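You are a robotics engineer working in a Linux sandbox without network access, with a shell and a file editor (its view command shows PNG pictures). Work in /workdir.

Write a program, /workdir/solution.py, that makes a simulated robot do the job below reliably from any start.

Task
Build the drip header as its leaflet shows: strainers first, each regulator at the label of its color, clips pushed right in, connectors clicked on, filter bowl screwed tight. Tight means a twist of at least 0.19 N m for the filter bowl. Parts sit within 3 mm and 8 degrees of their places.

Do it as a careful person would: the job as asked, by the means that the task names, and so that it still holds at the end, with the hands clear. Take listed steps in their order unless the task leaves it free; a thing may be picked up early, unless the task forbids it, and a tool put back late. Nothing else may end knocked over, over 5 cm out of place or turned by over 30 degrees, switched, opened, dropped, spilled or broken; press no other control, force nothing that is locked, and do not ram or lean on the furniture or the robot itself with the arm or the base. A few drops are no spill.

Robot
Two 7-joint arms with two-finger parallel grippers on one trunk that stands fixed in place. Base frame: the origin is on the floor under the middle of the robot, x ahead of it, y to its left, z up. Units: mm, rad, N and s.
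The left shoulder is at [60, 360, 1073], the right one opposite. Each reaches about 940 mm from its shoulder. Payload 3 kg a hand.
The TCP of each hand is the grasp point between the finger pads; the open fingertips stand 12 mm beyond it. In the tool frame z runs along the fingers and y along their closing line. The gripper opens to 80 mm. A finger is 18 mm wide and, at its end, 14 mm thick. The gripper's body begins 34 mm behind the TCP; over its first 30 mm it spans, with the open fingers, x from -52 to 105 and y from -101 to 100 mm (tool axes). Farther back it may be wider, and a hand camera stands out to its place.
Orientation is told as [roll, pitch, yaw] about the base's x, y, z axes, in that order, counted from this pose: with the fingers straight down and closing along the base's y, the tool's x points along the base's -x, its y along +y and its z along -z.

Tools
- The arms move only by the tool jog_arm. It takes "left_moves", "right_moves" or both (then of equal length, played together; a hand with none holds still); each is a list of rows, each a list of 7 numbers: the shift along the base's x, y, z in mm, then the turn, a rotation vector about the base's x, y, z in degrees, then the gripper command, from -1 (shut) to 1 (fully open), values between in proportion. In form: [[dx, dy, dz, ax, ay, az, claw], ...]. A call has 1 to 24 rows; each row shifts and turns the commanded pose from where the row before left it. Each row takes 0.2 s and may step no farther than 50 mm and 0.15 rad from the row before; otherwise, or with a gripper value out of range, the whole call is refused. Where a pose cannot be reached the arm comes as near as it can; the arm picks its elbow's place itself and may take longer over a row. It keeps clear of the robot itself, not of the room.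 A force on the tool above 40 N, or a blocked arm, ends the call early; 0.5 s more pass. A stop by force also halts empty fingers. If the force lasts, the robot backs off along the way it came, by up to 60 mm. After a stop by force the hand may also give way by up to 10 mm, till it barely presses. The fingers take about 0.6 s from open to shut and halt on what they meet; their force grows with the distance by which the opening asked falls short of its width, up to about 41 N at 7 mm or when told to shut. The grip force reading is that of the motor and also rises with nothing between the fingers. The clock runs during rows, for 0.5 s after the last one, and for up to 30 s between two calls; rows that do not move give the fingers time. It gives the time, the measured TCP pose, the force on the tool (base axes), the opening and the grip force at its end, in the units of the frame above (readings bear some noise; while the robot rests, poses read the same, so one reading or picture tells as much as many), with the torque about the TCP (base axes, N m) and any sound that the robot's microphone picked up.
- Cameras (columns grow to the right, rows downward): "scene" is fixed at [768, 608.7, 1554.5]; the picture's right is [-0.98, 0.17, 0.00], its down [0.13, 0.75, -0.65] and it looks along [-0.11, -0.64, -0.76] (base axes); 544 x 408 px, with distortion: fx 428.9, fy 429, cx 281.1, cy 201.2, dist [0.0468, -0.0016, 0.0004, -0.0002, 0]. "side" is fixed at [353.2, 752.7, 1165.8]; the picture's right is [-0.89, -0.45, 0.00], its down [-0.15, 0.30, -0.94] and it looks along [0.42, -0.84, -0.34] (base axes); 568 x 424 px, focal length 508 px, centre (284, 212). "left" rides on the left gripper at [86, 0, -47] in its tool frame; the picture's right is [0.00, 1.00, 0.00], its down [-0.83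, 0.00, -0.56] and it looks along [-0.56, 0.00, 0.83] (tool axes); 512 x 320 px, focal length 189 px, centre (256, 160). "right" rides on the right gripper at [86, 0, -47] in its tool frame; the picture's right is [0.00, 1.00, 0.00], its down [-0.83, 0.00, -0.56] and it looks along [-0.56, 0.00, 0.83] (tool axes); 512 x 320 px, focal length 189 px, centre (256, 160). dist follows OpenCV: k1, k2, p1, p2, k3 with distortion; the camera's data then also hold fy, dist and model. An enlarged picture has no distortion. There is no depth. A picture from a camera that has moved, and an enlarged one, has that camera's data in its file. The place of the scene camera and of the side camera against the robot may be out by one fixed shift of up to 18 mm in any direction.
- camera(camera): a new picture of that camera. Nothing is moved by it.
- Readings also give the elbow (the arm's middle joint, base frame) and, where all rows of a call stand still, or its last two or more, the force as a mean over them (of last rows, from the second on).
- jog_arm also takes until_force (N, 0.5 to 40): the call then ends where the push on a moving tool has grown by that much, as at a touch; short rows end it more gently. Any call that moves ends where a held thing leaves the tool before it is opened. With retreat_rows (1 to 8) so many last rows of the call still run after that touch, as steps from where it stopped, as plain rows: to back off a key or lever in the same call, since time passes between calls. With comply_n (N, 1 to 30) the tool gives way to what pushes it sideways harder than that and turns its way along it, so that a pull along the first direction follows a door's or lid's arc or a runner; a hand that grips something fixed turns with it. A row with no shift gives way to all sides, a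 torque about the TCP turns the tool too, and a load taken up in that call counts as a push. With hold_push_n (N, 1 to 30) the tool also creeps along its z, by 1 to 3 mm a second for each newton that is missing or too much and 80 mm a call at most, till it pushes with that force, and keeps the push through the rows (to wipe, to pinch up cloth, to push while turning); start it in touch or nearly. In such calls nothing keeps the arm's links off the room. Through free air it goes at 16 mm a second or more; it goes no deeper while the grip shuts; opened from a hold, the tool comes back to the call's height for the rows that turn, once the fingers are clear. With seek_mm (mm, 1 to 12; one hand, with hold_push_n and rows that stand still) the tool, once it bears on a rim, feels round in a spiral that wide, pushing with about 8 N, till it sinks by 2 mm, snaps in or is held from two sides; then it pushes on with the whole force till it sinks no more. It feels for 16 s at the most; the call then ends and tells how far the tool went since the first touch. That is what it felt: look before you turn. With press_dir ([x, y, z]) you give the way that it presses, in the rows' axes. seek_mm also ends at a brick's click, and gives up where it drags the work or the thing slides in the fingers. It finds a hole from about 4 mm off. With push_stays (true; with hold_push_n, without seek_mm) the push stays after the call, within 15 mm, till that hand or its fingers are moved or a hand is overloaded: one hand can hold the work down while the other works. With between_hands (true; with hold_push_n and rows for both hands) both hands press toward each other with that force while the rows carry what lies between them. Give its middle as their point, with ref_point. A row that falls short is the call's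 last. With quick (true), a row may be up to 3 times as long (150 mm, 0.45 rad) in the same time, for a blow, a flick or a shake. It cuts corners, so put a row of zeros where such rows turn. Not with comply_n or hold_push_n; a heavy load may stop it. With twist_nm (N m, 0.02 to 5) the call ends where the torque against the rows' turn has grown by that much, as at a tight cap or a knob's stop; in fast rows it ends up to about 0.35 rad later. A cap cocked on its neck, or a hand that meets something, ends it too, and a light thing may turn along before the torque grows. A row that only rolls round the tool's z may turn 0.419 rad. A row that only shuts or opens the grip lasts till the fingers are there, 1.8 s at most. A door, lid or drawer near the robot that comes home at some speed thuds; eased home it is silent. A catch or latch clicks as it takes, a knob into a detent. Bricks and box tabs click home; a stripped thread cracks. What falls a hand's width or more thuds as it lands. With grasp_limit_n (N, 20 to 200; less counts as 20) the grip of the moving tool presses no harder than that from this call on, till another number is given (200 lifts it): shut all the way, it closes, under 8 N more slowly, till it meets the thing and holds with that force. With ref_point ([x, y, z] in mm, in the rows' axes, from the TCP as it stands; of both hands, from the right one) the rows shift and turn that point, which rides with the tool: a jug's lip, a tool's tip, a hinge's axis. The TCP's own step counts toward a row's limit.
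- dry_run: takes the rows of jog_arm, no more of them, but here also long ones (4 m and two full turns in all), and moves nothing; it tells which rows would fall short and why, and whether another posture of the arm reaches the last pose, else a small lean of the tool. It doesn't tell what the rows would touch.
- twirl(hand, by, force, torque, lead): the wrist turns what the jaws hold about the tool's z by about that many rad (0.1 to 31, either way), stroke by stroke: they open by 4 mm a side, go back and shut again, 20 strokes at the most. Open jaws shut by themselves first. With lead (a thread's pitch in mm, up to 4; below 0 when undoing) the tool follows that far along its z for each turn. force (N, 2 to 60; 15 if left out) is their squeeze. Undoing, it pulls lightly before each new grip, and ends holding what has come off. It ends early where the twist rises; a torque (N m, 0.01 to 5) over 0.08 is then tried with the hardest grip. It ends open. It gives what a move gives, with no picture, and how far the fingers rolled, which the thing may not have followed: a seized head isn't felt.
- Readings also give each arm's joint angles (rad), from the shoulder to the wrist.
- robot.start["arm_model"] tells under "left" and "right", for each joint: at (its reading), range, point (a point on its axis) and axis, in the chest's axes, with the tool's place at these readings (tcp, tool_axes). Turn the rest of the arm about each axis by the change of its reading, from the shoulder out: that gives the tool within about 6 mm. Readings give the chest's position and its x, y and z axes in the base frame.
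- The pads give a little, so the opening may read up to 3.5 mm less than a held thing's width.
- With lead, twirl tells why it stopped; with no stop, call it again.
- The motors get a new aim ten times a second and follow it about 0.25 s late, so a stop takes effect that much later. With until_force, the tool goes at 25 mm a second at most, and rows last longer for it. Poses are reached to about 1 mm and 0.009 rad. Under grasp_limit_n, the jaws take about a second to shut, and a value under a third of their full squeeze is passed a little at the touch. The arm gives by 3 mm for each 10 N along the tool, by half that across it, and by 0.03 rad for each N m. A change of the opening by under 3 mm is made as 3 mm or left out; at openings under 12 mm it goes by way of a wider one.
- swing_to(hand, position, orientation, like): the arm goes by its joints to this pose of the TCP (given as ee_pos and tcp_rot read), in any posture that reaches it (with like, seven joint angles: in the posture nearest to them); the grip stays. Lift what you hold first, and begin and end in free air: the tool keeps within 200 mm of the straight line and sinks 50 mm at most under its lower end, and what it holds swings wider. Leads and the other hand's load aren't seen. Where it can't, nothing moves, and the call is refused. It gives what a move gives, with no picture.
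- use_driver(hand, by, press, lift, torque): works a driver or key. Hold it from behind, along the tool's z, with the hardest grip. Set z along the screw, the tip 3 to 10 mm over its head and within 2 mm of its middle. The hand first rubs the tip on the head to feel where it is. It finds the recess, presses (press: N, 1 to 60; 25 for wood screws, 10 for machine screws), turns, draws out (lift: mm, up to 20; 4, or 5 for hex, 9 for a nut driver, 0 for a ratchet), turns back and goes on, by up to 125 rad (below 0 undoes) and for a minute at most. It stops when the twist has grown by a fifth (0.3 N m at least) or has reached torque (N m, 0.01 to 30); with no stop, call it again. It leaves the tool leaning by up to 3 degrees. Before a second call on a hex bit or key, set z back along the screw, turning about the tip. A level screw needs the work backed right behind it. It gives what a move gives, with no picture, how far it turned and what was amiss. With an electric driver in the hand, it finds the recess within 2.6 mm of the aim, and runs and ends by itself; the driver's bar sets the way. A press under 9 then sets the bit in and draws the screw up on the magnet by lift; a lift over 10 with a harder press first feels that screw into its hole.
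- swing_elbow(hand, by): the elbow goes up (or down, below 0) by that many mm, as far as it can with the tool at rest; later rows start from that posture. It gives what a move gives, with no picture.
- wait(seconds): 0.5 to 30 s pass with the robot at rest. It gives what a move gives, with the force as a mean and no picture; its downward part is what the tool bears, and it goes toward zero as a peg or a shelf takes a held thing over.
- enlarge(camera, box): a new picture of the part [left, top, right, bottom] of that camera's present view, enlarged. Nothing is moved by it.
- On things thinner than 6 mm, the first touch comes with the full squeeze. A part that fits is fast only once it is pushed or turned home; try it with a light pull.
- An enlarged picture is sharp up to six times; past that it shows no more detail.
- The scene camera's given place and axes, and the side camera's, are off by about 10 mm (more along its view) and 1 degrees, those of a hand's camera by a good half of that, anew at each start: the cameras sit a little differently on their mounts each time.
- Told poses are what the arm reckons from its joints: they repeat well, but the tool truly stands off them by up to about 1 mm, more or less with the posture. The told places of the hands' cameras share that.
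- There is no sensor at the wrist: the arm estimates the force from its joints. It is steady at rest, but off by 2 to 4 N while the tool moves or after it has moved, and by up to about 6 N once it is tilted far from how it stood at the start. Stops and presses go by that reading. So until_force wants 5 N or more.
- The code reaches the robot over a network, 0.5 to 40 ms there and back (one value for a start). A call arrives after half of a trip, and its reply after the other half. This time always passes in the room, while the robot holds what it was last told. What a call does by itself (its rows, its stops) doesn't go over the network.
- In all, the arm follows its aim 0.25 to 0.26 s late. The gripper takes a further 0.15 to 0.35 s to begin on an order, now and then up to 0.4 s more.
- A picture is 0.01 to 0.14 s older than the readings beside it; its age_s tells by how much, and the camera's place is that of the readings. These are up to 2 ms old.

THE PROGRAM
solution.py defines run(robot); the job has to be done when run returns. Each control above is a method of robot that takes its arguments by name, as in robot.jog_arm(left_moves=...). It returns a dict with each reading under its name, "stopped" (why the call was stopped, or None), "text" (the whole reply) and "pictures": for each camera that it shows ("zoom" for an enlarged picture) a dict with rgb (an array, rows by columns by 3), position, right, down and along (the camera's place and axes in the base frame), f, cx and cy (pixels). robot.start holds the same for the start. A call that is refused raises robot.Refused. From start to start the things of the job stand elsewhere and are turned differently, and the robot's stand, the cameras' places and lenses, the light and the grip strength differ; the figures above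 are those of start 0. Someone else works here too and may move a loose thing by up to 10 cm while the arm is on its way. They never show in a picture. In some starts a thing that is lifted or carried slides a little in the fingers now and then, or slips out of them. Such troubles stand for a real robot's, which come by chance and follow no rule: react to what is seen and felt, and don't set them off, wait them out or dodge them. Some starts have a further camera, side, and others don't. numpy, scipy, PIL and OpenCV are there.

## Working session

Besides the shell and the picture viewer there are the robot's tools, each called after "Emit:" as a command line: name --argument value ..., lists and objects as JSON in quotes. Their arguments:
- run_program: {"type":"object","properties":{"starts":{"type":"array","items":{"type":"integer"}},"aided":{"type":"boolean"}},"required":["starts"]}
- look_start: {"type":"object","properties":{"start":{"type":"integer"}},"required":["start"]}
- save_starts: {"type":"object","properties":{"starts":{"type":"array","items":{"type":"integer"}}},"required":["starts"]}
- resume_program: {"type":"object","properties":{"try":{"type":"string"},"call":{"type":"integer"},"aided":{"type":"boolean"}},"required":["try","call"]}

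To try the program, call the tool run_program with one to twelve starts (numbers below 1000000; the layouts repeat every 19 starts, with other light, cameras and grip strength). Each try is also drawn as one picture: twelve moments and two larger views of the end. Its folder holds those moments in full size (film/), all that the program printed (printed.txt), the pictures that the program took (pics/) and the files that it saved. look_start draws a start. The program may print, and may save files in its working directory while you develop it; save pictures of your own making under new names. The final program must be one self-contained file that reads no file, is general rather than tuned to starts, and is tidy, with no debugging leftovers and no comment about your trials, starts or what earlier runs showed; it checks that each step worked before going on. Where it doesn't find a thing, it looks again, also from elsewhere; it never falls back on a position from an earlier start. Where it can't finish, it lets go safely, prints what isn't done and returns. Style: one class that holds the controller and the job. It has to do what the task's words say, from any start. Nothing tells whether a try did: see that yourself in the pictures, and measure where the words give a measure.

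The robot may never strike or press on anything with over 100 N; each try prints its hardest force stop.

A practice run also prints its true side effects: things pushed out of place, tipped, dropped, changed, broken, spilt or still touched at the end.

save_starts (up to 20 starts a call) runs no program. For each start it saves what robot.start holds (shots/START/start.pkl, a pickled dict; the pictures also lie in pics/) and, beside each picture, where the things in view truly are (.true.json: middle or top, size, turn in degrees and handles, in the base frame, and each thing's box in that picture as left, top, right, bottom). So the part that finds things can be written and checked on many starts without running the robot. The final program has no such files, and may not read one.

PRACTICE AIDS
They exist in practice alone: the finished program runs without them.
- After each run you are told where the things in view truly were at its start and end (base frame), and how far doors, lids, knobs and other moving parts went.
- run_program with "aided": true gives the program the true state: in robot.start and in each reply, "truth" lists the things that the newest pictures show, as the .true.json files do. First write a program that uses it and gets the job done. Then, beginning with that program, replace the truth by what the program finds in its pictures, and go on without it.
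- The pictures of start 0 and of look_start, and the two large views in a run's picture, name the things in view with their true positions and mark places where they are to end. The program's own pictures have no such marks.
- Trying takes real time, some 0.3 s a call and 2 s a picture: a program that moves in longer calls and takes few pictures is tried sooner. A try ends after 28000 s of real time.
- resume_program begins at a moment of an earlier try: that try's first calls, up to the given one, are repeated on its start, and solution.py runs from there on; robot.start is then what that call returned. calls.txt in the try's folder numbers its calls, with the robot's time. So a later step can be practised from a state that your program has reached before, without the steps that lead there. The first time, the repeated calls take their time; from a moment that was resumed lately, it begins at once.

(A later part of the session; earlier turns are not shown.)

Emit:
run_program --starts '[76,79,82,84,85,87,89,92,93,94,96,109]'

```text
start 76: the program ran to its end; ended at 2092 s after 942 calls; force stops 0; side effects: none; picture: runs/045_start76/film.png
truly, at the start (base frame, mm): mesh strainer middle [715.0, 183.0, 769.0], turned -63.0 degrees; green flow regulator middle [877.0, -457.0, 777.0], turned -88.0 degrees; locking clip middle [592.0, 121.0, 749.0], turned -57.0 degrees; mesh strainer middle [607.0, 186.0, 769.0], turned 81.0 degrees; red flow regulator middle [723.0, -318.0, 781.0], turned -90.0 degrees; locking clip middle [599.0, 5.0, 749.0], turned -123.0 degrees; mesh strainer middle [653.0, 240.0, 769.0], turned 64.0 degrees; yellow flow regulator middle [787.0, -318.0, 781.0], turned -90.0 degrees; locking clip middle [618.0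, -90.0, 749.0], turned 16.0 degrees; mesh strainer middle [621.0, 308.0, 769.0], turned -49.0 degrees; blue flow regulator middle [723.0, -382.0, 781.0], turned -90.0 degrees; locking clip middle [615.0, -186.0, 749.0], turned 68.0 degrees; filter screen middle [725.0, 282.0, 770.0], turned -137.0 degrees; hose connector middle [707.0, -256.0, 753.0], turned 77.0 degrees; hose connector middle [634.0, -339.0, 753.0], turned 130.0 degrees; hose connector middle [613.0, -266.0, 753.0], turned 15.0 degrees
truly, at the end (base frame, mm): mesh strainer middle [775.0, -135.0, 813.0], turned -77.0 degrees; green flow regulator middle [776.0, -5.0, 840.0], turned -59.0 degrees; locking clip middle [763.0, -71.0, 825.0], turned -89.0 degrees; mesh strainer middle [776.0, -200.0, 813.0], turned 49.0 degrees; red flow regulator middle [775.0, -70.0, 840.0], turned 18.0 degrees; locking clip middle [763.0, -5.0, 825.0], turned -90.0 degrees; mesh strainer middle [775.0, -5.0, 813.0], turned 40.0 degrees; yellow flow regulator middle [775.0, -135.0, 840.0], turned 167.0 degrees; locking clip middle [762.0, -200.0, 825.0], turned -90.0 degrees; mesh strainer middle [775.0, -70.0, 813.0], turned 101.0 degrees; blue flow regulator middle [776.0, -200.0, 840.0], turned 144.0 degrees; locking clip middle [762.0, -134.0, 825.0], turned -90.0 degrees; filter screen middle [725.0, 282.0, 770.0], turned -137.0 degrees; hose connector middle [775.0, -135.0, 881.0], turned -159.0 degrees; hose connector middle [776.0, -5.0, 881.0], turned 91.0 degrees; hose connector middle [775.0, -70.0, 881.0], turned -159.0 degrees
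Setback: the clip is not where it was
Setback: the connector is not at its place
Setback: no connector was found that can be taken to its place
Setback: no connector was found that can be taken to its place
Setback: no connector was found that can be taken to its place
Setback: no connector was found that can be taken to its place
Setback: no connector was found that can be taken to its place
Setback: no connector was found that can be taken to its place
Setback: no connector was found that can be taken to its place
Setback: no connector was found that can be taken to its place
Setback: no connector was found that can be taken to its place
Setback: no connector was found that can be taken to its place
Setback: no connector was found that can be taken to its place
Setback: no connector was found that can be taken to its place
Setback: no connector was found that can be taken to its place
Setback: no connector was found that can be taken to its place
Setback: no connector was found that can be taken to its place
Not done, as the work does not get on. Still to mount: connector, screen, bowl. The bowl is not screwed tight.

start 79: the program ran to its end; ended at 1224 s after 597 calls; force stops 0; side effects: none; picture: runs/045_start79/film.png
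truly, at the start (base frame, mm): mesh strainer middle [559.0, -2.0, 769.0], turned 85.0 degrees; green flow regulator middle [830.0, -415.0, 777.0], turned 43.0 degrees; locking clip middle [642.0, 52.0, 749.0], turned 106.0 degrees; mesh strainer middle [612.0, 115.0, 769.0], turned -74.0 degrees; red flow regulator middle [723.0, -368.0, 781.0], turned -90.0 degrees; locking clip middle [614.0, -72.0, 749.0], turned 16.0 degrees; mesh strainer middle [661.0, 130.0, 769.0], turned 36.0 degrees; yellow flow regulator middle [786.0, -326.0, 777.0], turned 54.0 degrees; locking clip middle [643.0, -144.0, 749.0], turned -79.0 degrees; mesh strainer middle [689.0, 214.0, 769.0], turned -107.0 degrees; blue flow regulator middle [723.0, -432.0, 781.0], turned -90.0 degrees; locking clip middle [595.0, -198.0, 749.0], turned -104.0 degrees; filter screen middle [679.0, -50.0, 770.0], turned -3.0 degrees; hose connector middle [681.0, -253.0, 753.0], turned 7.0 degrees; hose connector middle [648.0, -343.0, 753.0], turned 107.0 degrees; hose connector middle [581.0, -370.0, 753.0], turned -131.0 degrees
truly, at the end (base frame, mm): mesh strainer middle [775.0, -250.0, 813.0], turned -123.0 degrees; green flow regulator middle [775.0, -54.0, 840.0], turned 84.0 degrees; locking clip middle [762.0, -185.0, 825.0], turned -88.0 degrees; mesh strainer middle [775.0, -55.0, 813.0], turned 99.0 degrees; red flow regulator middle [775.0, -120.0, 840.0], turned 123.0 degrees; locking clip middle [762.0, -120.0, 825.0], turned -90.0 degrees; mesh strainer middle [775.0, -185.0, 813.0], turned 4.0 degrees; yellow flow regulator middle [775.0, -185.0, 840.0], turned -78.0 degrees; locking clip middle [763.0, -249.0, 825.0], turned -90.0 degrees; mesh strainer middle [775.0, -119.0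, 813.0], turned 55.0 degrees; blue flow regulator middle [776.0, -250.0, 840.0], turned 141.0 degrees; locking clip middle [762.0, -55.0, 825.0], turned -88.0 degrees; filter screen middle [775.0, 35.0, 838.0], turned 13.0 degrees; hose connector middle [776.0, -250.0, 881.0], turned -159.0 degrees; hose connector middle [775.0, -54.0, 881.0], turned 78.0 degrees; hose connector middle [775.0, -185.0, 881.0], turned -159.0 degrees
The drip header is built.

start 82: the program ran to its end; ended at 1550 s after 738 calls; force stops 0; side effects: none; picture: runs/045_start82/film.png
truly, at the start (base frame, mm): mesh strainer middle [608.0, 152.0, 769.0], turned -108.0 degrees; green flow regulator middle [871.0, -425.0, 777.0], turned -10.0 degrees; locking clip middle [659.0, 80.0, 749.0], turned -110.0 degrees; mesh strainer middle [675.0, 201.0, 769.0], turned -93.0 degrees; red flow regulator middle [735.0, -263.0, 767.0], turned 144.0 degrees; locking clip middle [645.0, 12.0, 749.0], turned -149.0 degrees; mesh strainer middle [751.0, 182.0, 769.0], turned 159.0 degrees; yellow flow regulator middle [825.0, -340.0, 777.0], turned -47.0 degrees; locking clip middle [682.0, -77.0, 749.0], turned 170.0 degrees; mesh strainer middle [613.0, 246.0, 769.0], turned 148.0 degrees; blue flow regulator middle [769.0, -483.0, 754.0], turned -176.0 degrees; locking clip middle [617.0, -147.0, 749.0], turned -93.0 degrees; filter screen middle [930.0, 279.0, 770.0], turned -176.0 degrees; hose connector middle [585.0, -248.0, 753.0], turned 63.0 degrees; hose connector middle [681.0, -286.0, 753.0], turned 22.0 degrees; hose connector middle [640.0, -383.0, 753.0], turned -82.0 degrees
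truly, at the end (base frame, mm): mesh strainer middle [774.0, -5.0, 813.0], turned -132.0 degrees; green flow regulator middle [774.0, -5.0, 840.0], turned 31.0 degrees; locking clip middle [762.0, -5.0, 825.0], turned -90.0 degrees; mesh strainer middle [775.0, -70.0, 813.0], turned 70.0 degrees; red flow regulator middle [776.0, -70.0, 840.0], turned 76.0 degrees; locking clip middle [762.0, -201.0, 825.0], turned -90.0 degrees; mesh strainer middle [775.0, -199.0, 813.0], turned -104.0 degrees; yellow flow regulator middle [775.0, -135.0, 840.0], turned -30.0 degrees; locking clip middle [763.0, -70.0, 825.0], turned -90.0 degrees; mesh strainer middle [775.0, -135.0, 813.0], turned -113.0 degrees; blue flow regulator middle [775.0, -201.0, 840.0], turned -53.0 degrees; locking clip middle [762.0, -136.0, 825.0], turned -89.0 degrees; filter screen middle [775.0, 85.0, 838.0], turned 167.0 degrees; hose connector middle [775.0, -135.0, 881.0], turned 127.0 degrees; hose connector middle [774.0, -5.0, 881.0], turned 91.0 degrees; hose connector middle [775.0, -201.0, 881.0], turned -169.0 degrees
Setback: the right arm was stopped: stopped in row 4 (right hand): the held thing left the tool; the commanded pose is now the measured one
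Setback: the right arm was stopped: stopped in row 5 (right hand): the held thing left the tool; the commanded pose is now the measured one
Setback: the left arm was stopped: stopped in row 10 (left hand): the held thing left the tool; the commanded pose is now the measured one
The drip header is built.

start 84: the program ran to its end; ended at 1368 s after 654 calls; force stops 0; side effects: none; picture: runs/045_start84/film.png
truly, at the start (base frame, mm): mesh strainer middle [632.0, 220.0, 769.0], turned -131.0 degrees; green flow regulator middle [925.0, -331.0, 777.0], turned -29.0 degrees; locking clip middle [706.0, 192.0, 749.0], turned -168.0 degrees; mesh strainer middle [677.0, 329.0, 769.0], turned -1.0 degrees; red flow regulator middle [773.0, -218.0, 781.0], turned -90.0 degrees; locking clip middle [646.0, 123.0, 749.0], turned -179.0 degrees; mesh strainer middle [739.0, 297.0, 769.0], turned -161.0 degrees; yellow flow regulator middle [837.0, -218.0, 781.0], turned -90.0 degrees; locking clip middle [699.0, 1.0, 749.0], turned 134.0 degrees; mesh strainer middle [742.0, 436.0, 769.0], turned -47.0 degrees; blue flow regulator middle [773.0, -282.0, 781.0], turned -90.0 degrees; locking clip middle [658.0, -107.0, 749.0], turned 65.0 degrees; filter screen middle [655.0, 387.0, 770.0], turned -102.0 degrees; hose connector middle [684.0, -162.0, 753.0], turned -93.0 degrees; hose connector middle [689.0, -223.0, 753.0], turned -162.0 degrees; hose connector middle [656.0, -300.0, 753.0], turned -34.0 degrees
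truly, at the end (base frame, mm): mesh strainer middle [825.0, 30.0, 813.0], turned 45.0 degrees; green flow regulator middle [825.0, 95.0, 840.0], turned -25.0 degrees; locking clip middle [813.0, 30.0, 825.0], turned -90.0 degrees; mesh strainer middle [825.0, -35.0, 813.0], turned 165.0 degrees; red flow regulator middle [825.0, 30.0, 840.0], turned -73.0 degrees; locking clip middle [812.0, -100.0, 825.0], turned -91.0 degrees; mesh strainer middle [825.0, 95.0, 813.0], turned 53.0 degrees; yellow flow regulator middle [825.0, -36.0, 840.0], turned -7.0 degrees; locking clip middle [812.0, 95.0, 825.0], turned -91.0 degrees; mesh strainer middle [825.0, -100.0, 813.0], turned 36.0 degrees; blue flow regulator middle [825.0, -100.0, 840.0], turned -61.0 degrees; locking clip middle [813.0, -35.0, 825.0], turned -90.0 degrees; filter screen middle [825.0, 184.0, 838.0], turned 67.0 degrees; hose connector middle [825.0, -100.0, 881.0], turned 79.0 degrees; hose connector middle [825.0, -36.0, 881.0], turned 80.0 degrees; hose connector middle [825.0, 30.0, 881.0], turned 120.0 degrees
Setback: the clip is not where it was
The drip header is built.

start 85: the program ran to its end; ended at 1289 s after 627 calls; force stops 0; side effects: none; picture: runs/045_start85/film.png
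truly, at the start (base frame, mm): mesh strainer middle [602.0, 183.0, 769.0], turned -132.0 degrees; green flow regulator middle [838.0, -361.0, 777.0], turned -139.0 degrees; locking clip middle [663.0, 72.0, 749.0], turned 48.0 degrees; mesh strainer middle [606.0, 238.0, 769.0], turned -101.0 degrees; red flow regulator middle [723.0, -268.0, 781.0], turned -90.0 degrees; locking clip middle [573.0, 30.0, 749.0], turned -132.0 degrees; mesh strainer middle [684.0, 288.0, 769.0], turned -173.0 degrees; yellow flow regulator middle [757.0, -224.0, 777.0], turned 177.0 degrees; locking clip middle [595.0, -37.0, 749.0], turned -70.0 degrees; mesh strainer middle [581.0, 362.0, 769.0], turned 95.0 degrees; blue flow regulator middle [723.0, -332.0, 781.0], turned -90.0 degrees; locking clip middle [579.0, -174.0, 749.0], turned 44.0 degrees; filter screen middle [889.0, 360.0, 770.0], turned 53.0 degrees; hose connector middle [681.0, -97.0, 753.0], turned -36.0 degrees; hose connector middle [631.0, -244.0, 753.0], turned -177.0 degrees; hose connector middle [657.0, -353.0, 753.0], turned 80.0 degrees
truly, at the end (base frame, mm): mesh strainer middle [775.0, -150.0, 813.0], turned 41.0 degrees; green flow regulator middle [774.0, 45.0, 840.0], turned -139.0 degrees; locking clip middle [762.0, -150.0, 825.0], turned -90.0 degrees; mesh strainer middle [775.0, 45.0, 813.0], turned -117.0 degrees; red flow regulator middle [774.0, -20.0, 840.0], turned 97.0 degrees; locking clip middle [763.0, 45.0, 825.0], turned -90.0 degrees; mesh strainer middle [775.0, -20.0, 813.0], turned -15.0 degrees; yellow flow regulator middle [776.0, -85.0, 840.0], turned 78.0 degrees; locking clip middle [763.0, -21.0, 825.0], turned -90.0 degrees; mesh strainer middle [775.0, -85.0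, 813.0], turned -117.0 degrees; blue flow regulator middle [775.0, -150.0, 840.0], turned 129.0 degrees; locking clip middle [763.0, -85.0, 825.0], turned -91.0 degrees; filter screen middle [775.0, 134.0, 838.0], turned 27.0 degrees; hose connector middle [775.0, -150.0, 881.0], turned 44.0 degrees; hose connector middle [776.0, -85.0, 881.0], turned -159.0 degrees; hose connector middle [775.0, 45.0, 881.0], turned 99.0 degrees
The drip header is built.

start 87: the program ran to its end; ended at 1256 s after 601 calls; force stops 0; side effects: none; picture: runs/045_start87/film.png
truly, at the start (base frame, mm): mesh strainer middle [640.0, 7.0, 769.0], turned 75.0 degrees; green flow regulator middle [874.0, -320.0, 777.0], turned -34.0 degrees; locking clip middle [697.0, 135.0, 749.0], turned 171.0 degrees; mesh strainer middle [722.0, 218.0, 769.0], turned -118.0 degrees; red flow regulator middle [773.0, -268.0, 781.0], turned -90.0 degrees; locking clip middle [711.0, 74.0, 749.0], turned -96.0 degrees; mesh strainer middle [722.0, 342.0, 769.0], turned 162.0 degrees; yellow flow regulator middle [837.0, -210.0, 777.0], turned -148.0 degrees; locking clip middle [717.0, -7.0, 749.0], turned 7.0 degrees; mesh strainer middle [672.0, 251.0, 769.0], turned 5.0 degrees; blue flow regulator middle [848.0, -421.0, 777.0], turned -176.0 degrees; locking clip middle [691.0, -165.0, 749.0], turned -96.0 degrees; filter screen middle [626.0, 241.0, 770.0], turned 88.0 degrees; hose connector middle [604.0, -136.0, 753.0], turned -114.0 degrees; hose connector middle [713.0, -242.0, 762.0], turned -92.0 degrees; hose connector middle [629.0, -236.0, 753.0], turned 14.0 degrees
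truly, at the end (base frame, mm): mesh strainer middle [825.0, 45.0, 813.0], turned -143.0 degrees; green flow regulator middle [825.0, 45.0, 840.0], turned -12.0 degrees; locking clip middle [813.0, -86.0, 825.0], turned -89.0 degrees; mesh strainer middle [825.0, -85.0, 813.0], turned -13.0 degrees; red flow regulator middle [825.0, -20.0, 840.0], turned 172.0 degrees; locking clip middle [813.0, -150.0, 825.0], turned -88.0 degrees; mesh strainer middle [825.0, -21.0, 813.0], turned -3.0 degrees; yellow flow regulator middle [825.0, -86.0, 840.0], turned 146.0 degrees; locking clip middle [813.0, 45.0, 825.0], turned -90.0 degrees; mesh strainer middle [825.0, -150.0, 813.0], turned -26.0 degrees; blue flow regulator middle [826.0, -150.0, 840.0], turned -156.0 degrees; locking clip middle [813.0, -20.0, 825.0], turned -90.0 degrees; filter screen middle [825.0, 135.0, 838.0], turned -86.0 degrees; hose connector middle [826.0, -150.0, 881.0], turned -177.0 degrees; hose connector middle [825.0, -20.0, 881.0], turned 163.0 degrees; hose connector middle [825.0, -86.0, 881.0], turned 110.0 degrees
The drip header is built.

start 89: the program ran to its end; ended at 1196 s after 577 calls; force stops 0; side effects: none; picture: runs/045_start89/film.png
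truly, at the start (base frame, mm): mesh strainer middle [578.0, 133.0, 769.0], turned -64.0 degrees; green flow regulator middle [845.0, -456.0, 777.0], turned 134.0 degrees; locking clip middle [655.0, 55.0, 749.0], turned -34.0 degrees; mesh strainer middle [632.0, 155.0, 769.0], turned 136.0 degrees; red flow regulator middle [723.0, -318.0, 781.0], turned -90.0 degrees; locking clip middle [640.0, -19.0, 749.0], turned -110.0 degrees; mesh strainer middle [582.0, 194.0, 769.0], turned -128.0 degrees; yellow flow regulator middle [819.0, -379.0, 777.0], turned -103.0 degrees; locking clip middle [559.0, -69.0, 749.0], turned -28.0 degrees; mesh strainer middle [679.0, 372.0, 769.0], turned 67.0 degrees; blue flow regulator middle [785.0, -496.0, 777.0], turned -10.0 degrees; locking clip middle [652.0, -172.0, 749.0], turned -57.0 degrees; filter screen middle [695.0, 229.0, 770.0], turned -127.0 degrees; hose connector middle [642.0, -287.0, 753.0], turned 54.0 degrees; hose connector middle [638.0, -352.0, 753.0], turned 6.0 degrees; hose connector middle [587.0, -485.0, 753.0], turned -18.0 degrees
truly, at the end (base frame, mm): mesh strainer middle [775.0, -135.0, 813.0], turned 112.0 degrees; green flow regulator middle [775.0, -5.0, 840.0], turned 88.0 degrees; locking clip middle [763.0, -135.0, 825.0], turned -90.0 degrees; mesh strainer middle [775.0, -200.0, 813.0], turned 108.0 degrees; red flow regulator middle [776.0, -70.0, 840.0], turned 141.0 degrees; locking clip middle [763.0, -200.0, 825.0], turned -90.0 degrees; mesh strainer middle [775.0, -5.0, 813.0], turned 50.0 degrees; yellow flow regulator middle [775.0, -135.0, 840.0], turned -74.0 degrees; locking clip middle [763.0, -70.0, 825.0], turned -90.0 degrees; mesh strainer middle [775.0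, -70.0, 813.0], turned -146.0 degrees; blue flow regulator middle [776.0, -200.0, 840.0], turned 8.0 degrees; locking clip middle [763.0, -5.0, 825.0], turned -90.0 degrees; filter screen middle [775.0, 85.0, 838.0], turned 178.0 degrees; hose connector middle [776.0, -200.0, 881.0], turned -159.0 degrees; hose connector middle [775.0, -5.0, 881.0], turned 127.0 degrees; hose connector middle [776.0, -70.0, 881.0], turned -159.0 degrees
The drip header is built.

start 92: the program ran to its end; ended at 1809 s after 846 calls; force stops 0; side effects: none; picture: runs/045_start92/film.png
truly, at the start (base frame, mm): mesh strainer middle [641.0, 159.0, 769.0], turned 35.0 degrees; green flow regulator middle [820.0, -331.0, 777.0], turned -20.0 degrees; locking clip middle [592.0, 64.0, 749.0], turned -94.0 degrees; mesh strainer middle [645.0, 264.0, 769.0], turned 2.0 degrees; red flow regulator middle [649.0, -229.0, 754.0], turned -108.0 degrees; locking clip middle [676.0, 68.0, 749.0], turned -159.0 degrees; mesh strainer middle [753.0, 316.0, 769.0], turned 165.0 degrees; yellow flow regulator middle [787.0, -268.0, 781.0], turned -90.0 degrees; locking clip middle [646.0, -37.0, 749.0], turned -94.0 degrees; mesh strainer middle [626.0, 335.0, 769.0], turned 150.0 degrees; blue flow regulator middle [662.0, -411.0, 777.0], turned 114.0 degrees; locking clip middle [660.0, -101.0, 749.0], turned -47.0 degrees; filter screen middle [702.0, 355.0, 770.0], turned 10.0 degrees; hose connector middle [646.0, -172.0, 753.0], turned 169.0 degrees; hose connector middle [581.0, -223.0, 753.0], turned -70.0 degrees; hose connector middle [634.0, -288.0, 753.0], turned -74.0 degrees
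truly, at the end (base frame, mm): mesh strainer middle [775.0, 45.0, 813.0], turned 26.0 degrees; green flow regulator middle [775.0, 45.0, 840.0], turned -108.0 degrees; locking clip middle [763.0, 45.0, 825.0], turned -89.0 degrees; mesh strainer middle [776.0, -20.0, 813.0], turned 161.0 degrees; red flow regulator middle [775.0, -19.0, 840.0], turned 54.0 degrees; locking clip middle [763.0, -150.0, 825.0], turned -88.0 degrees; mesh strainer middle [775.0, -150.0, 813.0], turned -95.0 degrees; yellow flow regulator middle [775.0, -85.0, 840.0], turned -172.0 degrees; locking clip middle [763.0, -20.0, 825.0], turned -88.0 degrees; mesh strainer middle [776.0, -85.0, 813.0], turned -55.0 degrees; blue flow regulator middle [776.0, -150.0, 840.0], turned -51.0 degrees; locking clip middle [762.0, -85.0, 825.0], turned -89.0 degrees; filter screen middle [775.0, 135.0, 838.0], turned 170.0 degrees; hose connector middle [634.0, -278.0, 753.0], turned 47.0 degrees; hose connector middle [775.0, -19.0, 881.0], turned 53.0 degrees; hose connector middle [775.0, 45.0, 881.0], turned 99.0 degrees
Setback: the right arm was stopped: stopped in row 5 (right hand): the held thing left the tool; the commanded pose is now the measured one
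Setback: the clip is not where it was
Setback: the right arm was stopped: stopped in row 8 (right hand): the held thing left the tool; the commanded pose is now the measured one
Setback: the right arm was stopped: stopped in row 10 (right hand): the held thing left the tool; the commanded pose is now the measured one
The drip header is built.

start 93: the program ran to its end; ended at 1240 s after 609 calls; force stops 0; side effects: none; picture: runs/045_start93/film.png
truly, at the start (base frame, mm): mesh strainer middle [670.0, 187.0, 769.0], turned -92.0 degrees; green flow regulator middle [897.0, -260.0, 777.0], turned -61.0 degrees; locking clip middle [636.0, 239.0, 749.0], turned 96.0 degrees; mesh strainer middle [617.0, 387.0, 769.0], turned 143.0 degrees; red flow regulator middle [723.0, -168.0, 781.0], turned -90.0 degrees; locking clip middle [608.0, 170.0, 749.0], turned -40.0 degrees; mesh strainer middle [720.0, 361.0, 769.0], turned 119.0 degrees; yellow flow regulator middle [918.0, -186.0, 777.0], turned -80.0 degrees; locking clip middle [661.0, 96.0, 749.0], turned -46.0 degrees; mesh strainer middle [674.0, 426.0, 769.0], turned 26.0 degrees; blue flow regulator middle [654.0, -307.0, 777.0], turned -67.0 degrees; locking clip middle [605.0, 32.0, 749.0], turned 77.0 degrees; filter screen middle [593.0, 327.0, 770.0], turned -21.0 degrees; hose connector middle [611.0, -32.0, 753.0], turned 50.0 degrees; hose connector middle [687.0, -106.0, 762.0], turned -69.0 degrees; hose connector middle [611.0, -189.0, 753.0], turned 172.0 degrees
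truly, at the end (base frame, mm): mesh strainer middle [775.0, 15.0, 813.0], turned 83.0 degrees; green flow regulator middle [775.0, 145.0, 840.0], turned -60.0 degrees; locking clip middle [763.0, -50.0, 825.0], turned -89.0 degrees; mesh strainer middle [775.0, 80.0, 813.0], turned -56.0 degrees; red flow regulator middle [774.0, 80.0, 840.0], turned -88.0 degrees; locking clip middle [762.0, 80.0, 825.0], turned -90.0 degrees; mesh strainer middle [775.0, 145.0, 813.0], turned -110.0 degrees; yellow flow regulator middle [775.0, 15.0, 840.0], turned -40.0 degrees; locking clip middle [763.0, 146.0, 825.0], turned -90.0 degrees; mesh strainer middle [775.0, -51.0, 813.0], turned 166.0 degrees; blue flow regulator middle [775.0, -50.0, 840.0], turned 126.0 degrees; locking clip middle [763.0, 15.0, 825.0], turned -90.0 degrees; filter screen middle [775.0, 234.0, 838.0], turned 150.0 degrees; hose connector middle [775.0, -50.0, 881.0], turned 100.0 degrees; hose connector middle [775.0, 15.0, 881.0], turned -85.0 degrees; hose connector middle [774.0, 80.0, 881.0], turned 98.0 degrees
The drip header is built.

start 94: the program ran to its end; ended at 1280 s after 630 calls; force stops 0; side effects: none; picture: runs/045_start94/film.png
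truly, at the start (base frame, mm): mesh strainer middle [618.0, 127.0, 769.0], turned 78.0 degrees; green flow regulator middle [899.0, -380.0, 777.0], turned -123.0 degrees; locking clip middle [631.0, 58.0, 749.0], turned 71.0 degrees; mesh strainer middle [667.0, 114.0, 769.0], turned 20.0 degrees; red flow regulator middle [723.0, -368.0, 781.0], turned -90.0 degrees; locking clip middle [661.0, -39.0, 749.0], turned -68.0 degrees; mesh strainer middle [684.0, 171.0, 769.0], turned 158.0 degrees; yellow flow regulator middle [802.0, -315.0, 777.0], turned -167.0 degrees; locking clip middle [623.0, -122.0, 749.0], turned -135.0 degrees; mesh strainer middle [644.0, 285.0, 769.0], turned -133.0 degrees; blue flow regulator middle [723.0, -432.0, 781.0], turned -90.0 degrees; locking clip middle [637.0, -196.0, 749.0], turned 81.0 degrees; filter screen middle [633.0, 197.0, 770.0], turned -44.0 degrees; hose connector middle [666.0, -305.0, 753.0], turned -140.0 degrees; hose connector middle [593.0, -366.0, 753.0], turned -30.0 degrees; hose connector middle [662.0, -472.0, 753.0], turned 95.0 degrees
truly, at the end (base frame, mm): mesh strainer middle [775.0, -185.0, 813.0], turned 49.0 degrees; green flow regulator middle [775.0, -55.0, 840.0], turned -102.0 degrees; locking clip middle [763.0, -185.0, 825.0], turned -89.0 degrees; mesh strainer middle [776.0, -250.0, 813.0], turned -17.0 degrees; red flow regulator middle [775.0, -120.0, 840.0], turned 56.0 degrees; locking clip middle [763.0, -121.0, 825.0], turned -89.0 degrees; mesh strainer middle [775.0, -120.0, 813.0], turned -19.0 degrees; yellow flow regulator middle [776.0, -184.0, 840.0], turned 123.0 degrees; locking clip middle [763.0, -251.0, 825.0], turned -89.0 degrees; mesh strainer middle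 [775.0, -55.0, 813.0], turned 20.0 degrees; blue flow regulator middle [776.0, -250.0, 840.0], turned 145.0 degrees; locking clip middle [762.0, -55.0, 825.0], turned -89.0 degrees; filter screen middle [775.0, 34.0, 838.0], turned 133.0 degrees; hose connector middle [776.0, -250.0, 881.0], turned -159.0 degrees; hose connector middle [775.0, -120.0, 881.0], turned -159.0 degrees; hose connector middle [775.0, -55.0, 881.0], turned 81.0 degrees
The drip header is built.

start 96: the program ran to its end; ended at 1584 s after 753 calls; force stops 0; side effects: none; picture: runs/045_start96/film.png
truly, at the start (base frame, mm): mesh strainer middle [624.0, 98.0, 769.0], turned 1.0 degrees; green flow regulator middle [694.0, -417.0, 777.0], turned 55.0 degrees; locking clip middle [686.0, 130.0, 749.0], turned 125.0 degrees; mesh strainer middle [704.0, 239.0, 769.0], turned -93.0 degrees; red flow regulator middle [773.0, -268.0, 781.0], turned -90.0 degrees; locking clip middle [692.0, 14.0, 749.0], turned 155.0 degrees; mesh strainer middle [722.0, 291.0, 769.0], turned 138.0 degrees; yellow flow regulator middle [903.0, -243.0, 777.0], turned 121.0 degrees; locking clip middle [686.0, -95.0, 749.0], turned -75.0 degrees; mesh strainer middle [677.0, 372.0, 769.0], turned 46.0 degrees; blue flow regulator middle [773.0, -332.0, 781.0], turned -90.0 degrees; locking clip middle [749.0, -120.0, 749.0], turned 9.0 degrees; filter screen middle [651.0, 231.0, 770.0], turned -72.0 degrees; hose connector middle [646.0, -170.0, 753.0], turned -40.0 degrees; hose connector middle [649.0, -239.0, 753.0], turned 160.0 degrees; hose connector middle [703.0, -218.0, 762.0], turned -90.0 degrees
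truly, at the end (base frame, mm): mesh strainer middle [825.0, 45.0, 813.0], turned -176.0 degrees; green flow regulator middle [824.0, 45.0, 840.0], turned -122.0 degrees; locking clip middle [812.0, 45.0, 825.0], turned -90.0 degrees; mesh strainer middle [826.0, -150.0, 813.0], turned -107.0 degrees; red flow regulator middle [825.0, -20.0, 840.0], turned -64.0 degrees; locking clip middle [813.0, -19.0, 825.0], turned -91.0 degrees; mesh strainer middle [825.0, -85.0, 813.0], turned -101.0 degrees; yellow flow regulator middle [825.0, -85.0, 840.0], turned 151.0 degrees; locking clip middle [812.0, -150.0, 825.0], turned -90.0 degrees; mesh strainer middle [825.0, -20.0, 813.0], turned -154.0 degrees; blue flow regulator middle [825.0, -150.0, 840.0], turned 167.0 degrees; locking clip middle [813.0, -85.0, 825.0], turned -89.0 degrees; filter screen middle [824.0, 135.0, 838.0], turned 105.0 degrees; hose connector middle [825.0, -85.0, 881.0], turned 96.0 degrees; hose connector middle [826.0, -150.0, 881.0], turned 106.0 degrees; hose connector middle [825.0, -20.0, 881.0], turned 94.0 degrees
Setback: the connector is not in the fingers
Setback: the right arm was stopped: stopped in row 6 (right hand): the held thing left the tool; the commanded pose is now the measured one
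The drip header is built.

start 109: the program ran to its end; ended at 1779 s after 863 calls; force stops 0; side effects: none; picture: runs/045_start109/film.png
truly, at the start (base frame, mm): mesh strainer middle [748.0, 128.0, 769.0], turned -1.0 degrees; green flow regulator middle [887.0, -332.0, 781.0], turned -90.0 degrees; locking clip middle [757.0, 194.0, 749.0], turned -11.0 degrees; mesh strainer middle [712.0, 249.0, 769.0], turned 168.0 degrees; red flow regulator middle [823.0, -268.0, 781.0], turned -90.0 degrees; locking clip middle [706.0, 26.0, 749.0], turned 74.0 degrees; mesh strainer middle [766.0, 314.0, 769.0], turned -111.0 degrees; yellow flow regulator middle [935.0, -230.0, 754.0], turned 180.0 degrees; locking clip middle [756.0, -33.0, 749.0], turned -84.0 degrees; mesh strainer middle [689.0, 403.0, 769.0], turned -69.0 degrees; blue flow regulator middle [839.0, -423.0, 777.0], turned 179.0 degrees; locking clip middle [682.0, -149.0, 749.0], turned -158.0 degrees; filter screen middle [677.0, 126.0, 770.0], turned -84.0 degrees; hose connector middle [779.0, -190.0, 753.0], turned -176.0 degrees; hose connector middle [705.0, -223.0, 753.0], turned -81.0 degrees; hose connector middle [716.0, -325.0, 753.0], turned 160.0 degrees
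truly, at the end (base frame, mm): mesh strainer middle [875.0, -20.0, 813.0], turned -8.0 degrees; green flow regulator middle [874.0, 45.0, 840.0], turned -95.0 degrees; locking clip middle [862.0, 45.0, 825.0], turned -90.0 degrees; mesh strainer middle [875.0, -85.0, 813.0], turned 143.0 degrees; red flow regulator middle [875.0, -20.0, 840.0], turned -79.0 degrees; locking clip middle [862.0, -20.0, 825.0], turned -90.0 degrees; mesh strainer middle [876.0, -150.0, 813.0], turned -30.0 degrees; yellow flow regulator middle [875.0, -85.0, 840.0], turned 159.0 degrees; locking clip middle [862.0, -85.0, 825.0], turned -90.0 degrees; mesh strainer middle [875.0, 44.0, 813.0], turned 90.0 degrees; blue flow regulator middle [875.0, -150.0, 840.0], turned -176.0 degrees; locking clip middle [862.0, -150.0, 825.0], turned -91.0 degrees; filter screen middle [874.0, 135.0, 838.0], turned 139.0 degrees; hose connector middle [875.0, -85.0, 881.0], turned 74.0 degrees; hose connector middle [875.0, 45.0, 881.0], turned 100.0 degrees; hose connector middle [875.0, -20.0, 881.0], turned 109.0 degrees
Setback: the right arm was stopped: stopped in row 13 (right hand): the held thing left the tool; the commanded pose is now the measured one
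Setback: the right arm was stopped: stopped in row 3 (right hand): the held thing left the tool; the commanded pose is now the measured one
Setback: the right arm was stopped: stopped in row 6 (right hand): the held thing left the tool; the commanded pose is now the measured one
The drip header is built.
```

View /workdir/runs/045_start92/film.png

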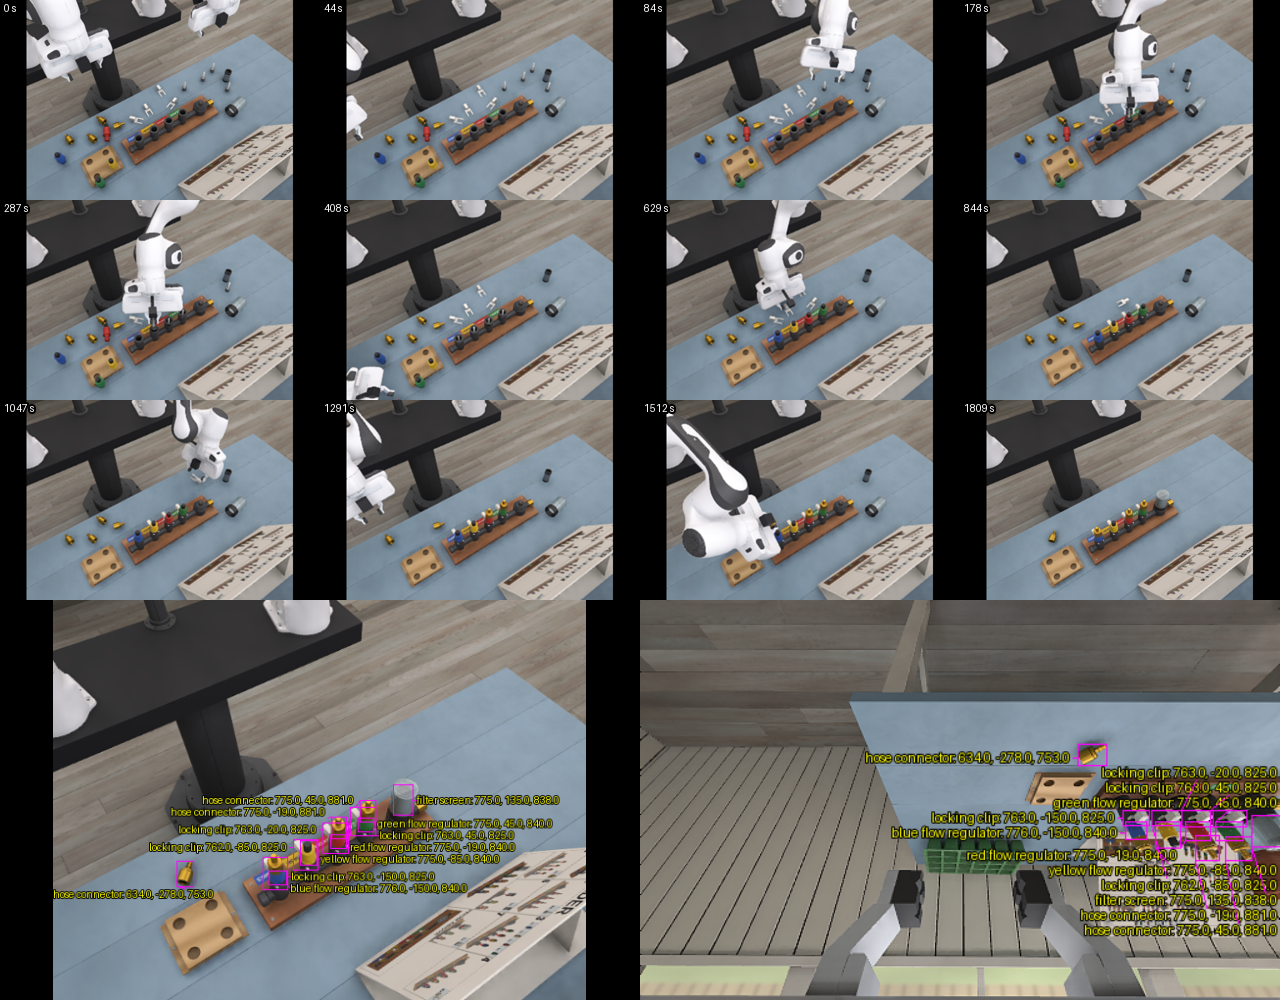

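View /workdir/runs/045_start76/film.png

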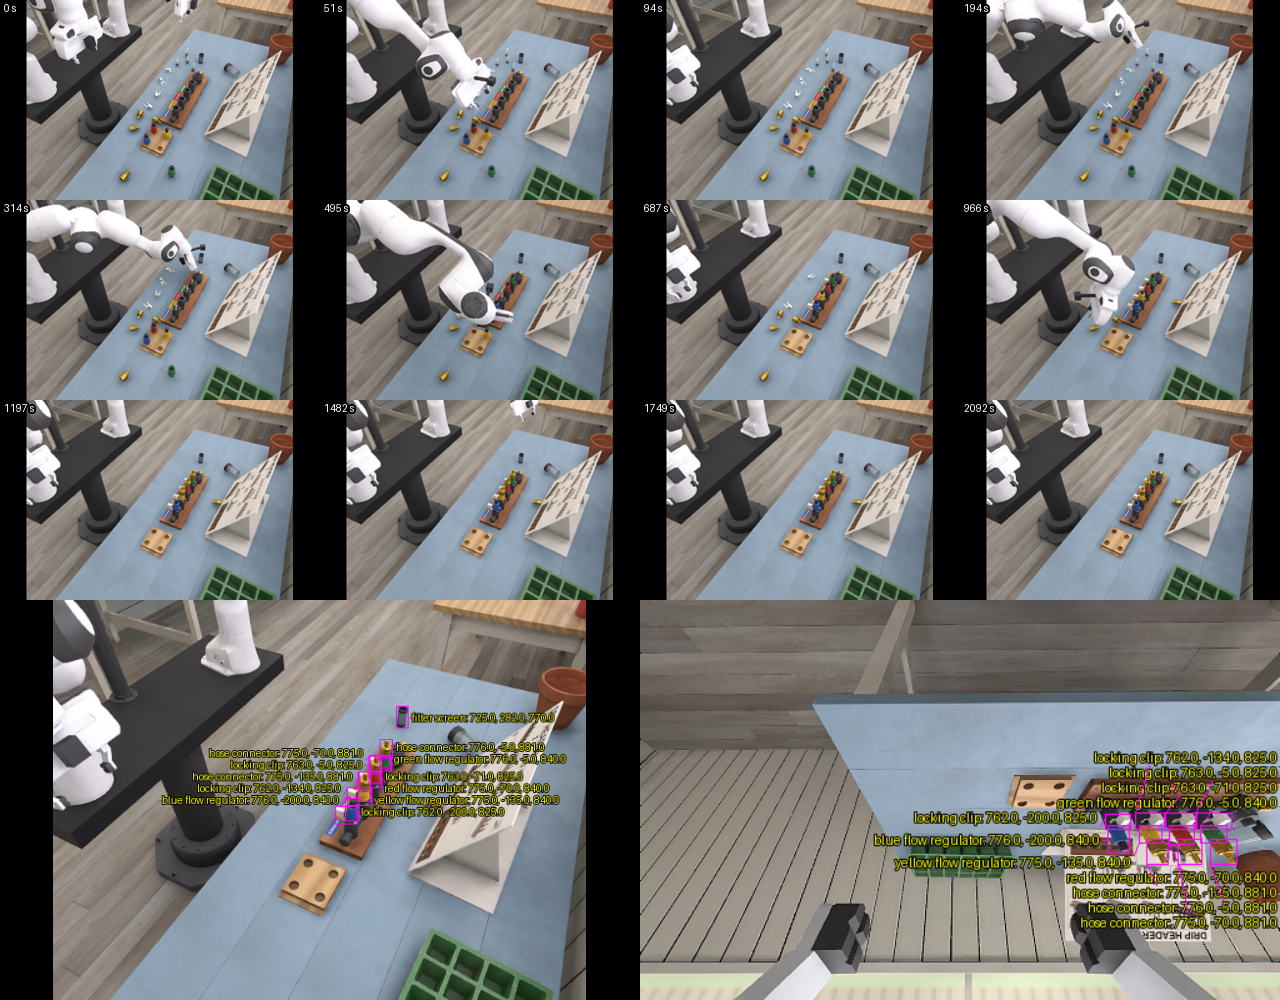

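```bash
cd /workdir && cat dev/pics.py; cat dev/base.py | head -30; awk '$2>800 && $2<990' runs/045_start76/calls.txt | tr '\n' ';' | sed 's/ s jog_arm//g; s/ s enlarge/E/g'; echo; awk '$2>1180 && $2<1560' runs/045_start92/calls.txt | tr '\n' ';' | sed 's/ s jog_arm//g; s/ s enlarge/E/g'
```

```text
import sys,glob,cv2,numpy as np
from base import montage
run=glob.glob(f'/workdir/runs/{sys.argv[1]}*')[0]
ims=[]
for k in sys.argv[2:]:
    f=glob.glob(f'{run}/pics/{int(k):03d}_*.png')[0]
    im=cv2.imread(f)[...,::-1].copy(); cv2.putText(im,k,(5,20),0,.7,(255,255,0),2); ims.append(im)
montage(ims,2 if len(ims) in (2,4) else 3,'/tmp/a.png')
import numpy as np, pickle, json, glob, cv2
from scipy.spatial.transform import Rotation as Rot
from PIL import Image
np.set_printoptions(precision=2,suppress=True,linewidth=160)
DOWN=np.diag([-1.,1,-1])
def rv(v): return Rot.from_rotvec(v).as_matrix()
def logR(R): return Rot.from_matrix(R).as_rotvec()
def rpy2R(r): return Rot.from_euler('xyz',r).as_matrix()@DOWN
def R2rpy(R): return Rot.from_matrix(R@DOWN.T).as_euler('xyz')
def tool(az,tilt,up=True):
    """fingers lean toward azimuth az by tilt (deg); camera on the upper (far) side if up"""
    a,t=np.radians(az),np.radians(tilt)
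    u=np.array([np.cos(a),np.sin(a),0]); z=u*np.sin(t)+np.array([0,0,-np.cos(t)])
    x=u*np.cos(t)+np.array([0,0,np.sin(t)])
    if not up: x=-x
    return np.c_[x,np.cross(z,x),z]
class Kin:
    def __init__(s,start,h):
        m=start['arm_model'][h]; c=np.array(start['chest position'])
        s.q0=np.array(m['at']); s.lim=np.array(m['range']); s.P=np.array(m['point'])+c; s.A=np.array(m['axis']); s.A/=np.linalg.norm(s.A,axis=1)[:,None]
        s.p=np.array(m['tcp'])+c; s.R=np.array(m['tool_axes']).T
    def fk(s,q):
        R=np.eye(3); t=np.zeros(3); P=[];A=[]
        for i in range(7):
            P.append(R@s.P[i]+t); A.append(R@s.A[i])
            Ri=cv2.Rodrigues(s.A[i]*(q[i]-s.q0[i]))[0]
            t=t+R@(s.P[i]-Ri@s.P[i]); R=R@Ri
        return R@s.p+t,R@s.R,np.array(P),np.array(A)
    def ik(s,p,R,q,it=100):
        q=np.array(q,float)
387 801.0;388 802.5;389 804.7;390 810.0;391 811.2;392 812.9;393 812.9E;394 815.2;395 816.2;396 817.1;397 822.2;398 824.2;399 826.0;400 827.7;401 829.3;402 829.3E;403 830.6;404 830.6E;405 836.3;406 837.2;407 837.3E;408 838.6;409 838.7E;410 840.0;411 845.1;412 846.9;413 848.4;414 850.6;415 856.0;416 857.5;417 858.5;418 858.5E;419 863.6;420 864.5;421 865.5;422 869.4;423 871.1;424 874.6;425 878.1;426 879.7;427 881.2;428 881.2E;429 882.5;430 882.6E;431 884.5;432 884.6E;433 885.9;434 885.9E;435 891.0;436 896.2;437 896.2E;438 901.9;439 906.8;440 906.9E;441 909.0;442 909.0E;443 911.7;444 911.7E;445 914.5;446 914.5E;447 916.4;448 916.5E;449 922.0;450 927.1;451 927.2E;452 932.7;453 937.7;454 937.7E;455 939.8;456 939.8E;457 941.8;458 941.8E;459 943.7;460 943.7E;461 945.8;462 945.9E;463 966.3;464 966.3E;465 967.7;466 967.8E;467 969.1;468 970.0;469 970.9;470 975.9;471 977.4;472 978.9;473 981.1;474 985.6;475 986.6;476 986.6E;477 989.9;
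552 1182.2;553 1184.0;554 1185.8;555 1187.5;556 1189.1;557 1189.1E;558 1190.3;559 1190.3E;560 1194.8;561 1194.8E;562 1196.2;563 1197.1;564 1197.1E;565 1198.4;566 1203.3;567 1205.0;568 1206.5;569 1208.7;570 1213.2;571 1214.1;572 1214.1E;573 1217.1;574 1218.0;575 1218.9;576 1222.8;577 1224.7;578 1228.6;579 1230.3;580 1231.8;581 1231.8E;582 1233.1;583 1233.1E;584 1239.6;585 1245.0;586 1245.9;587 1245.9E;588 1247.2;589 1247.2E;590 1248.6;591 1253.7;592 1255.4;593 1256.9;594 1259.5;595 1264.8;596 1266.9;597 1268.2;598 1268.2E;599 1271.5;600 1272.4;601 1273.3;602 1276.7;603 1280.6;604 1282.3;605 1283.8;606 1283.8E;607 1285.1;608 1285.1E;609 1291.1;610 1293.0;611 1293.0E;612 1294.4;613 1294.4E;614 1295.7;615 1300.6;616 1302.3;617 1303.8;618 1306.2;619 1308.1;620 1309.4;621 1311.1;622 1312.6;623 1316.5;624 1316.5E;625 1317.8;626 1317.8E;627 1323.7;628 1328.8;629 1328.8E;630 1334.3;631 1339.3;632 1339.3E;633 1341.1;634 1341.2E;635 1343.2;636 1343.2E;637 1345.1;638 1345.1E;639 1347.0;640 1347.0E;641 1352.5;642 1357.6;643 1357.6E;644 1363.1;645 1368.0;646 1368.0E;647 1370.1;648 1370.1E;649 1372.1;650 1372.1E;651 1374.8;652 1374.8E;653 1376.7;654 1376.7E;655 1392.3;656 1395.4;657 1395.4E;658 1396.8;659 1396.8E;660 1398.1;661 1399.0;662 1404.0;663 1405.7;664 1407.2;665 1408.1;666 1410.8;667 1412.1;668 1413.8;669 1415.3;670 1418.3;671 1423.4;672 1423.4E;673 1428.9;674 1433.8;675 1433.8E;676 1435.9;677 1435.9E;678 1437.8;679 1437.8E;680 1439.7;681 1439.7E;682 1441.5;683 1441.5E;684 1447.0;685 1452.2;686 1452.2E;687 1457.7;688 1462.6;689 1462.6E;690 1464.6;691 1464.6E;692 1466.7;693 1466.7E;694 1468.6;695 1468.7E;696 1470.5;697 1470.5E;698 1489.5;699 1493.2;700 1493.2E;701 1494.6;702 1494.6E;703 1496.0;704 1501.1;705 1502.8;706 1504.4;707 1506.7;708 1512.0;709 1513.5;710 1514.5;711 1514.5E;712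 1518.1;713 1519.1;714 1520.0;715 1523.7;716 1526.8;717 1528.3;718 1529.8;719 1529.8E;720 1531.1;721 1531.1E;722 1536.0;723 1538.8;724 1538.8E;725 1540.2;726 1540.2E;727 1541.5;728 1542.4;729 1547.3;730 1549.0;731 1550.5;732 1552.1;733 1557.4;734 1558.7;735 1559.6;736 1559.6E;
```

```bash
cd /workdir && python3 dev/pics.py 045_start76 407 409 418 428 430 432 && cp /tmp/a.png /tmp/b.png && python3 dev/pics.py 045_start92 611 613 624 626 657 659
```

```text
Traceback (most recent call last):
  File "/workdir/dev/pics.py", line 6, in <module>
    f=glob.glob(f'{run}/pics/{int(k):03d}_*.png')[0]
      ~~~~~~~~~~~~~~~~~~~~~~~~~~~~~~~~~~~~~~~~~~~^^^
IndexError: list index out of range
```

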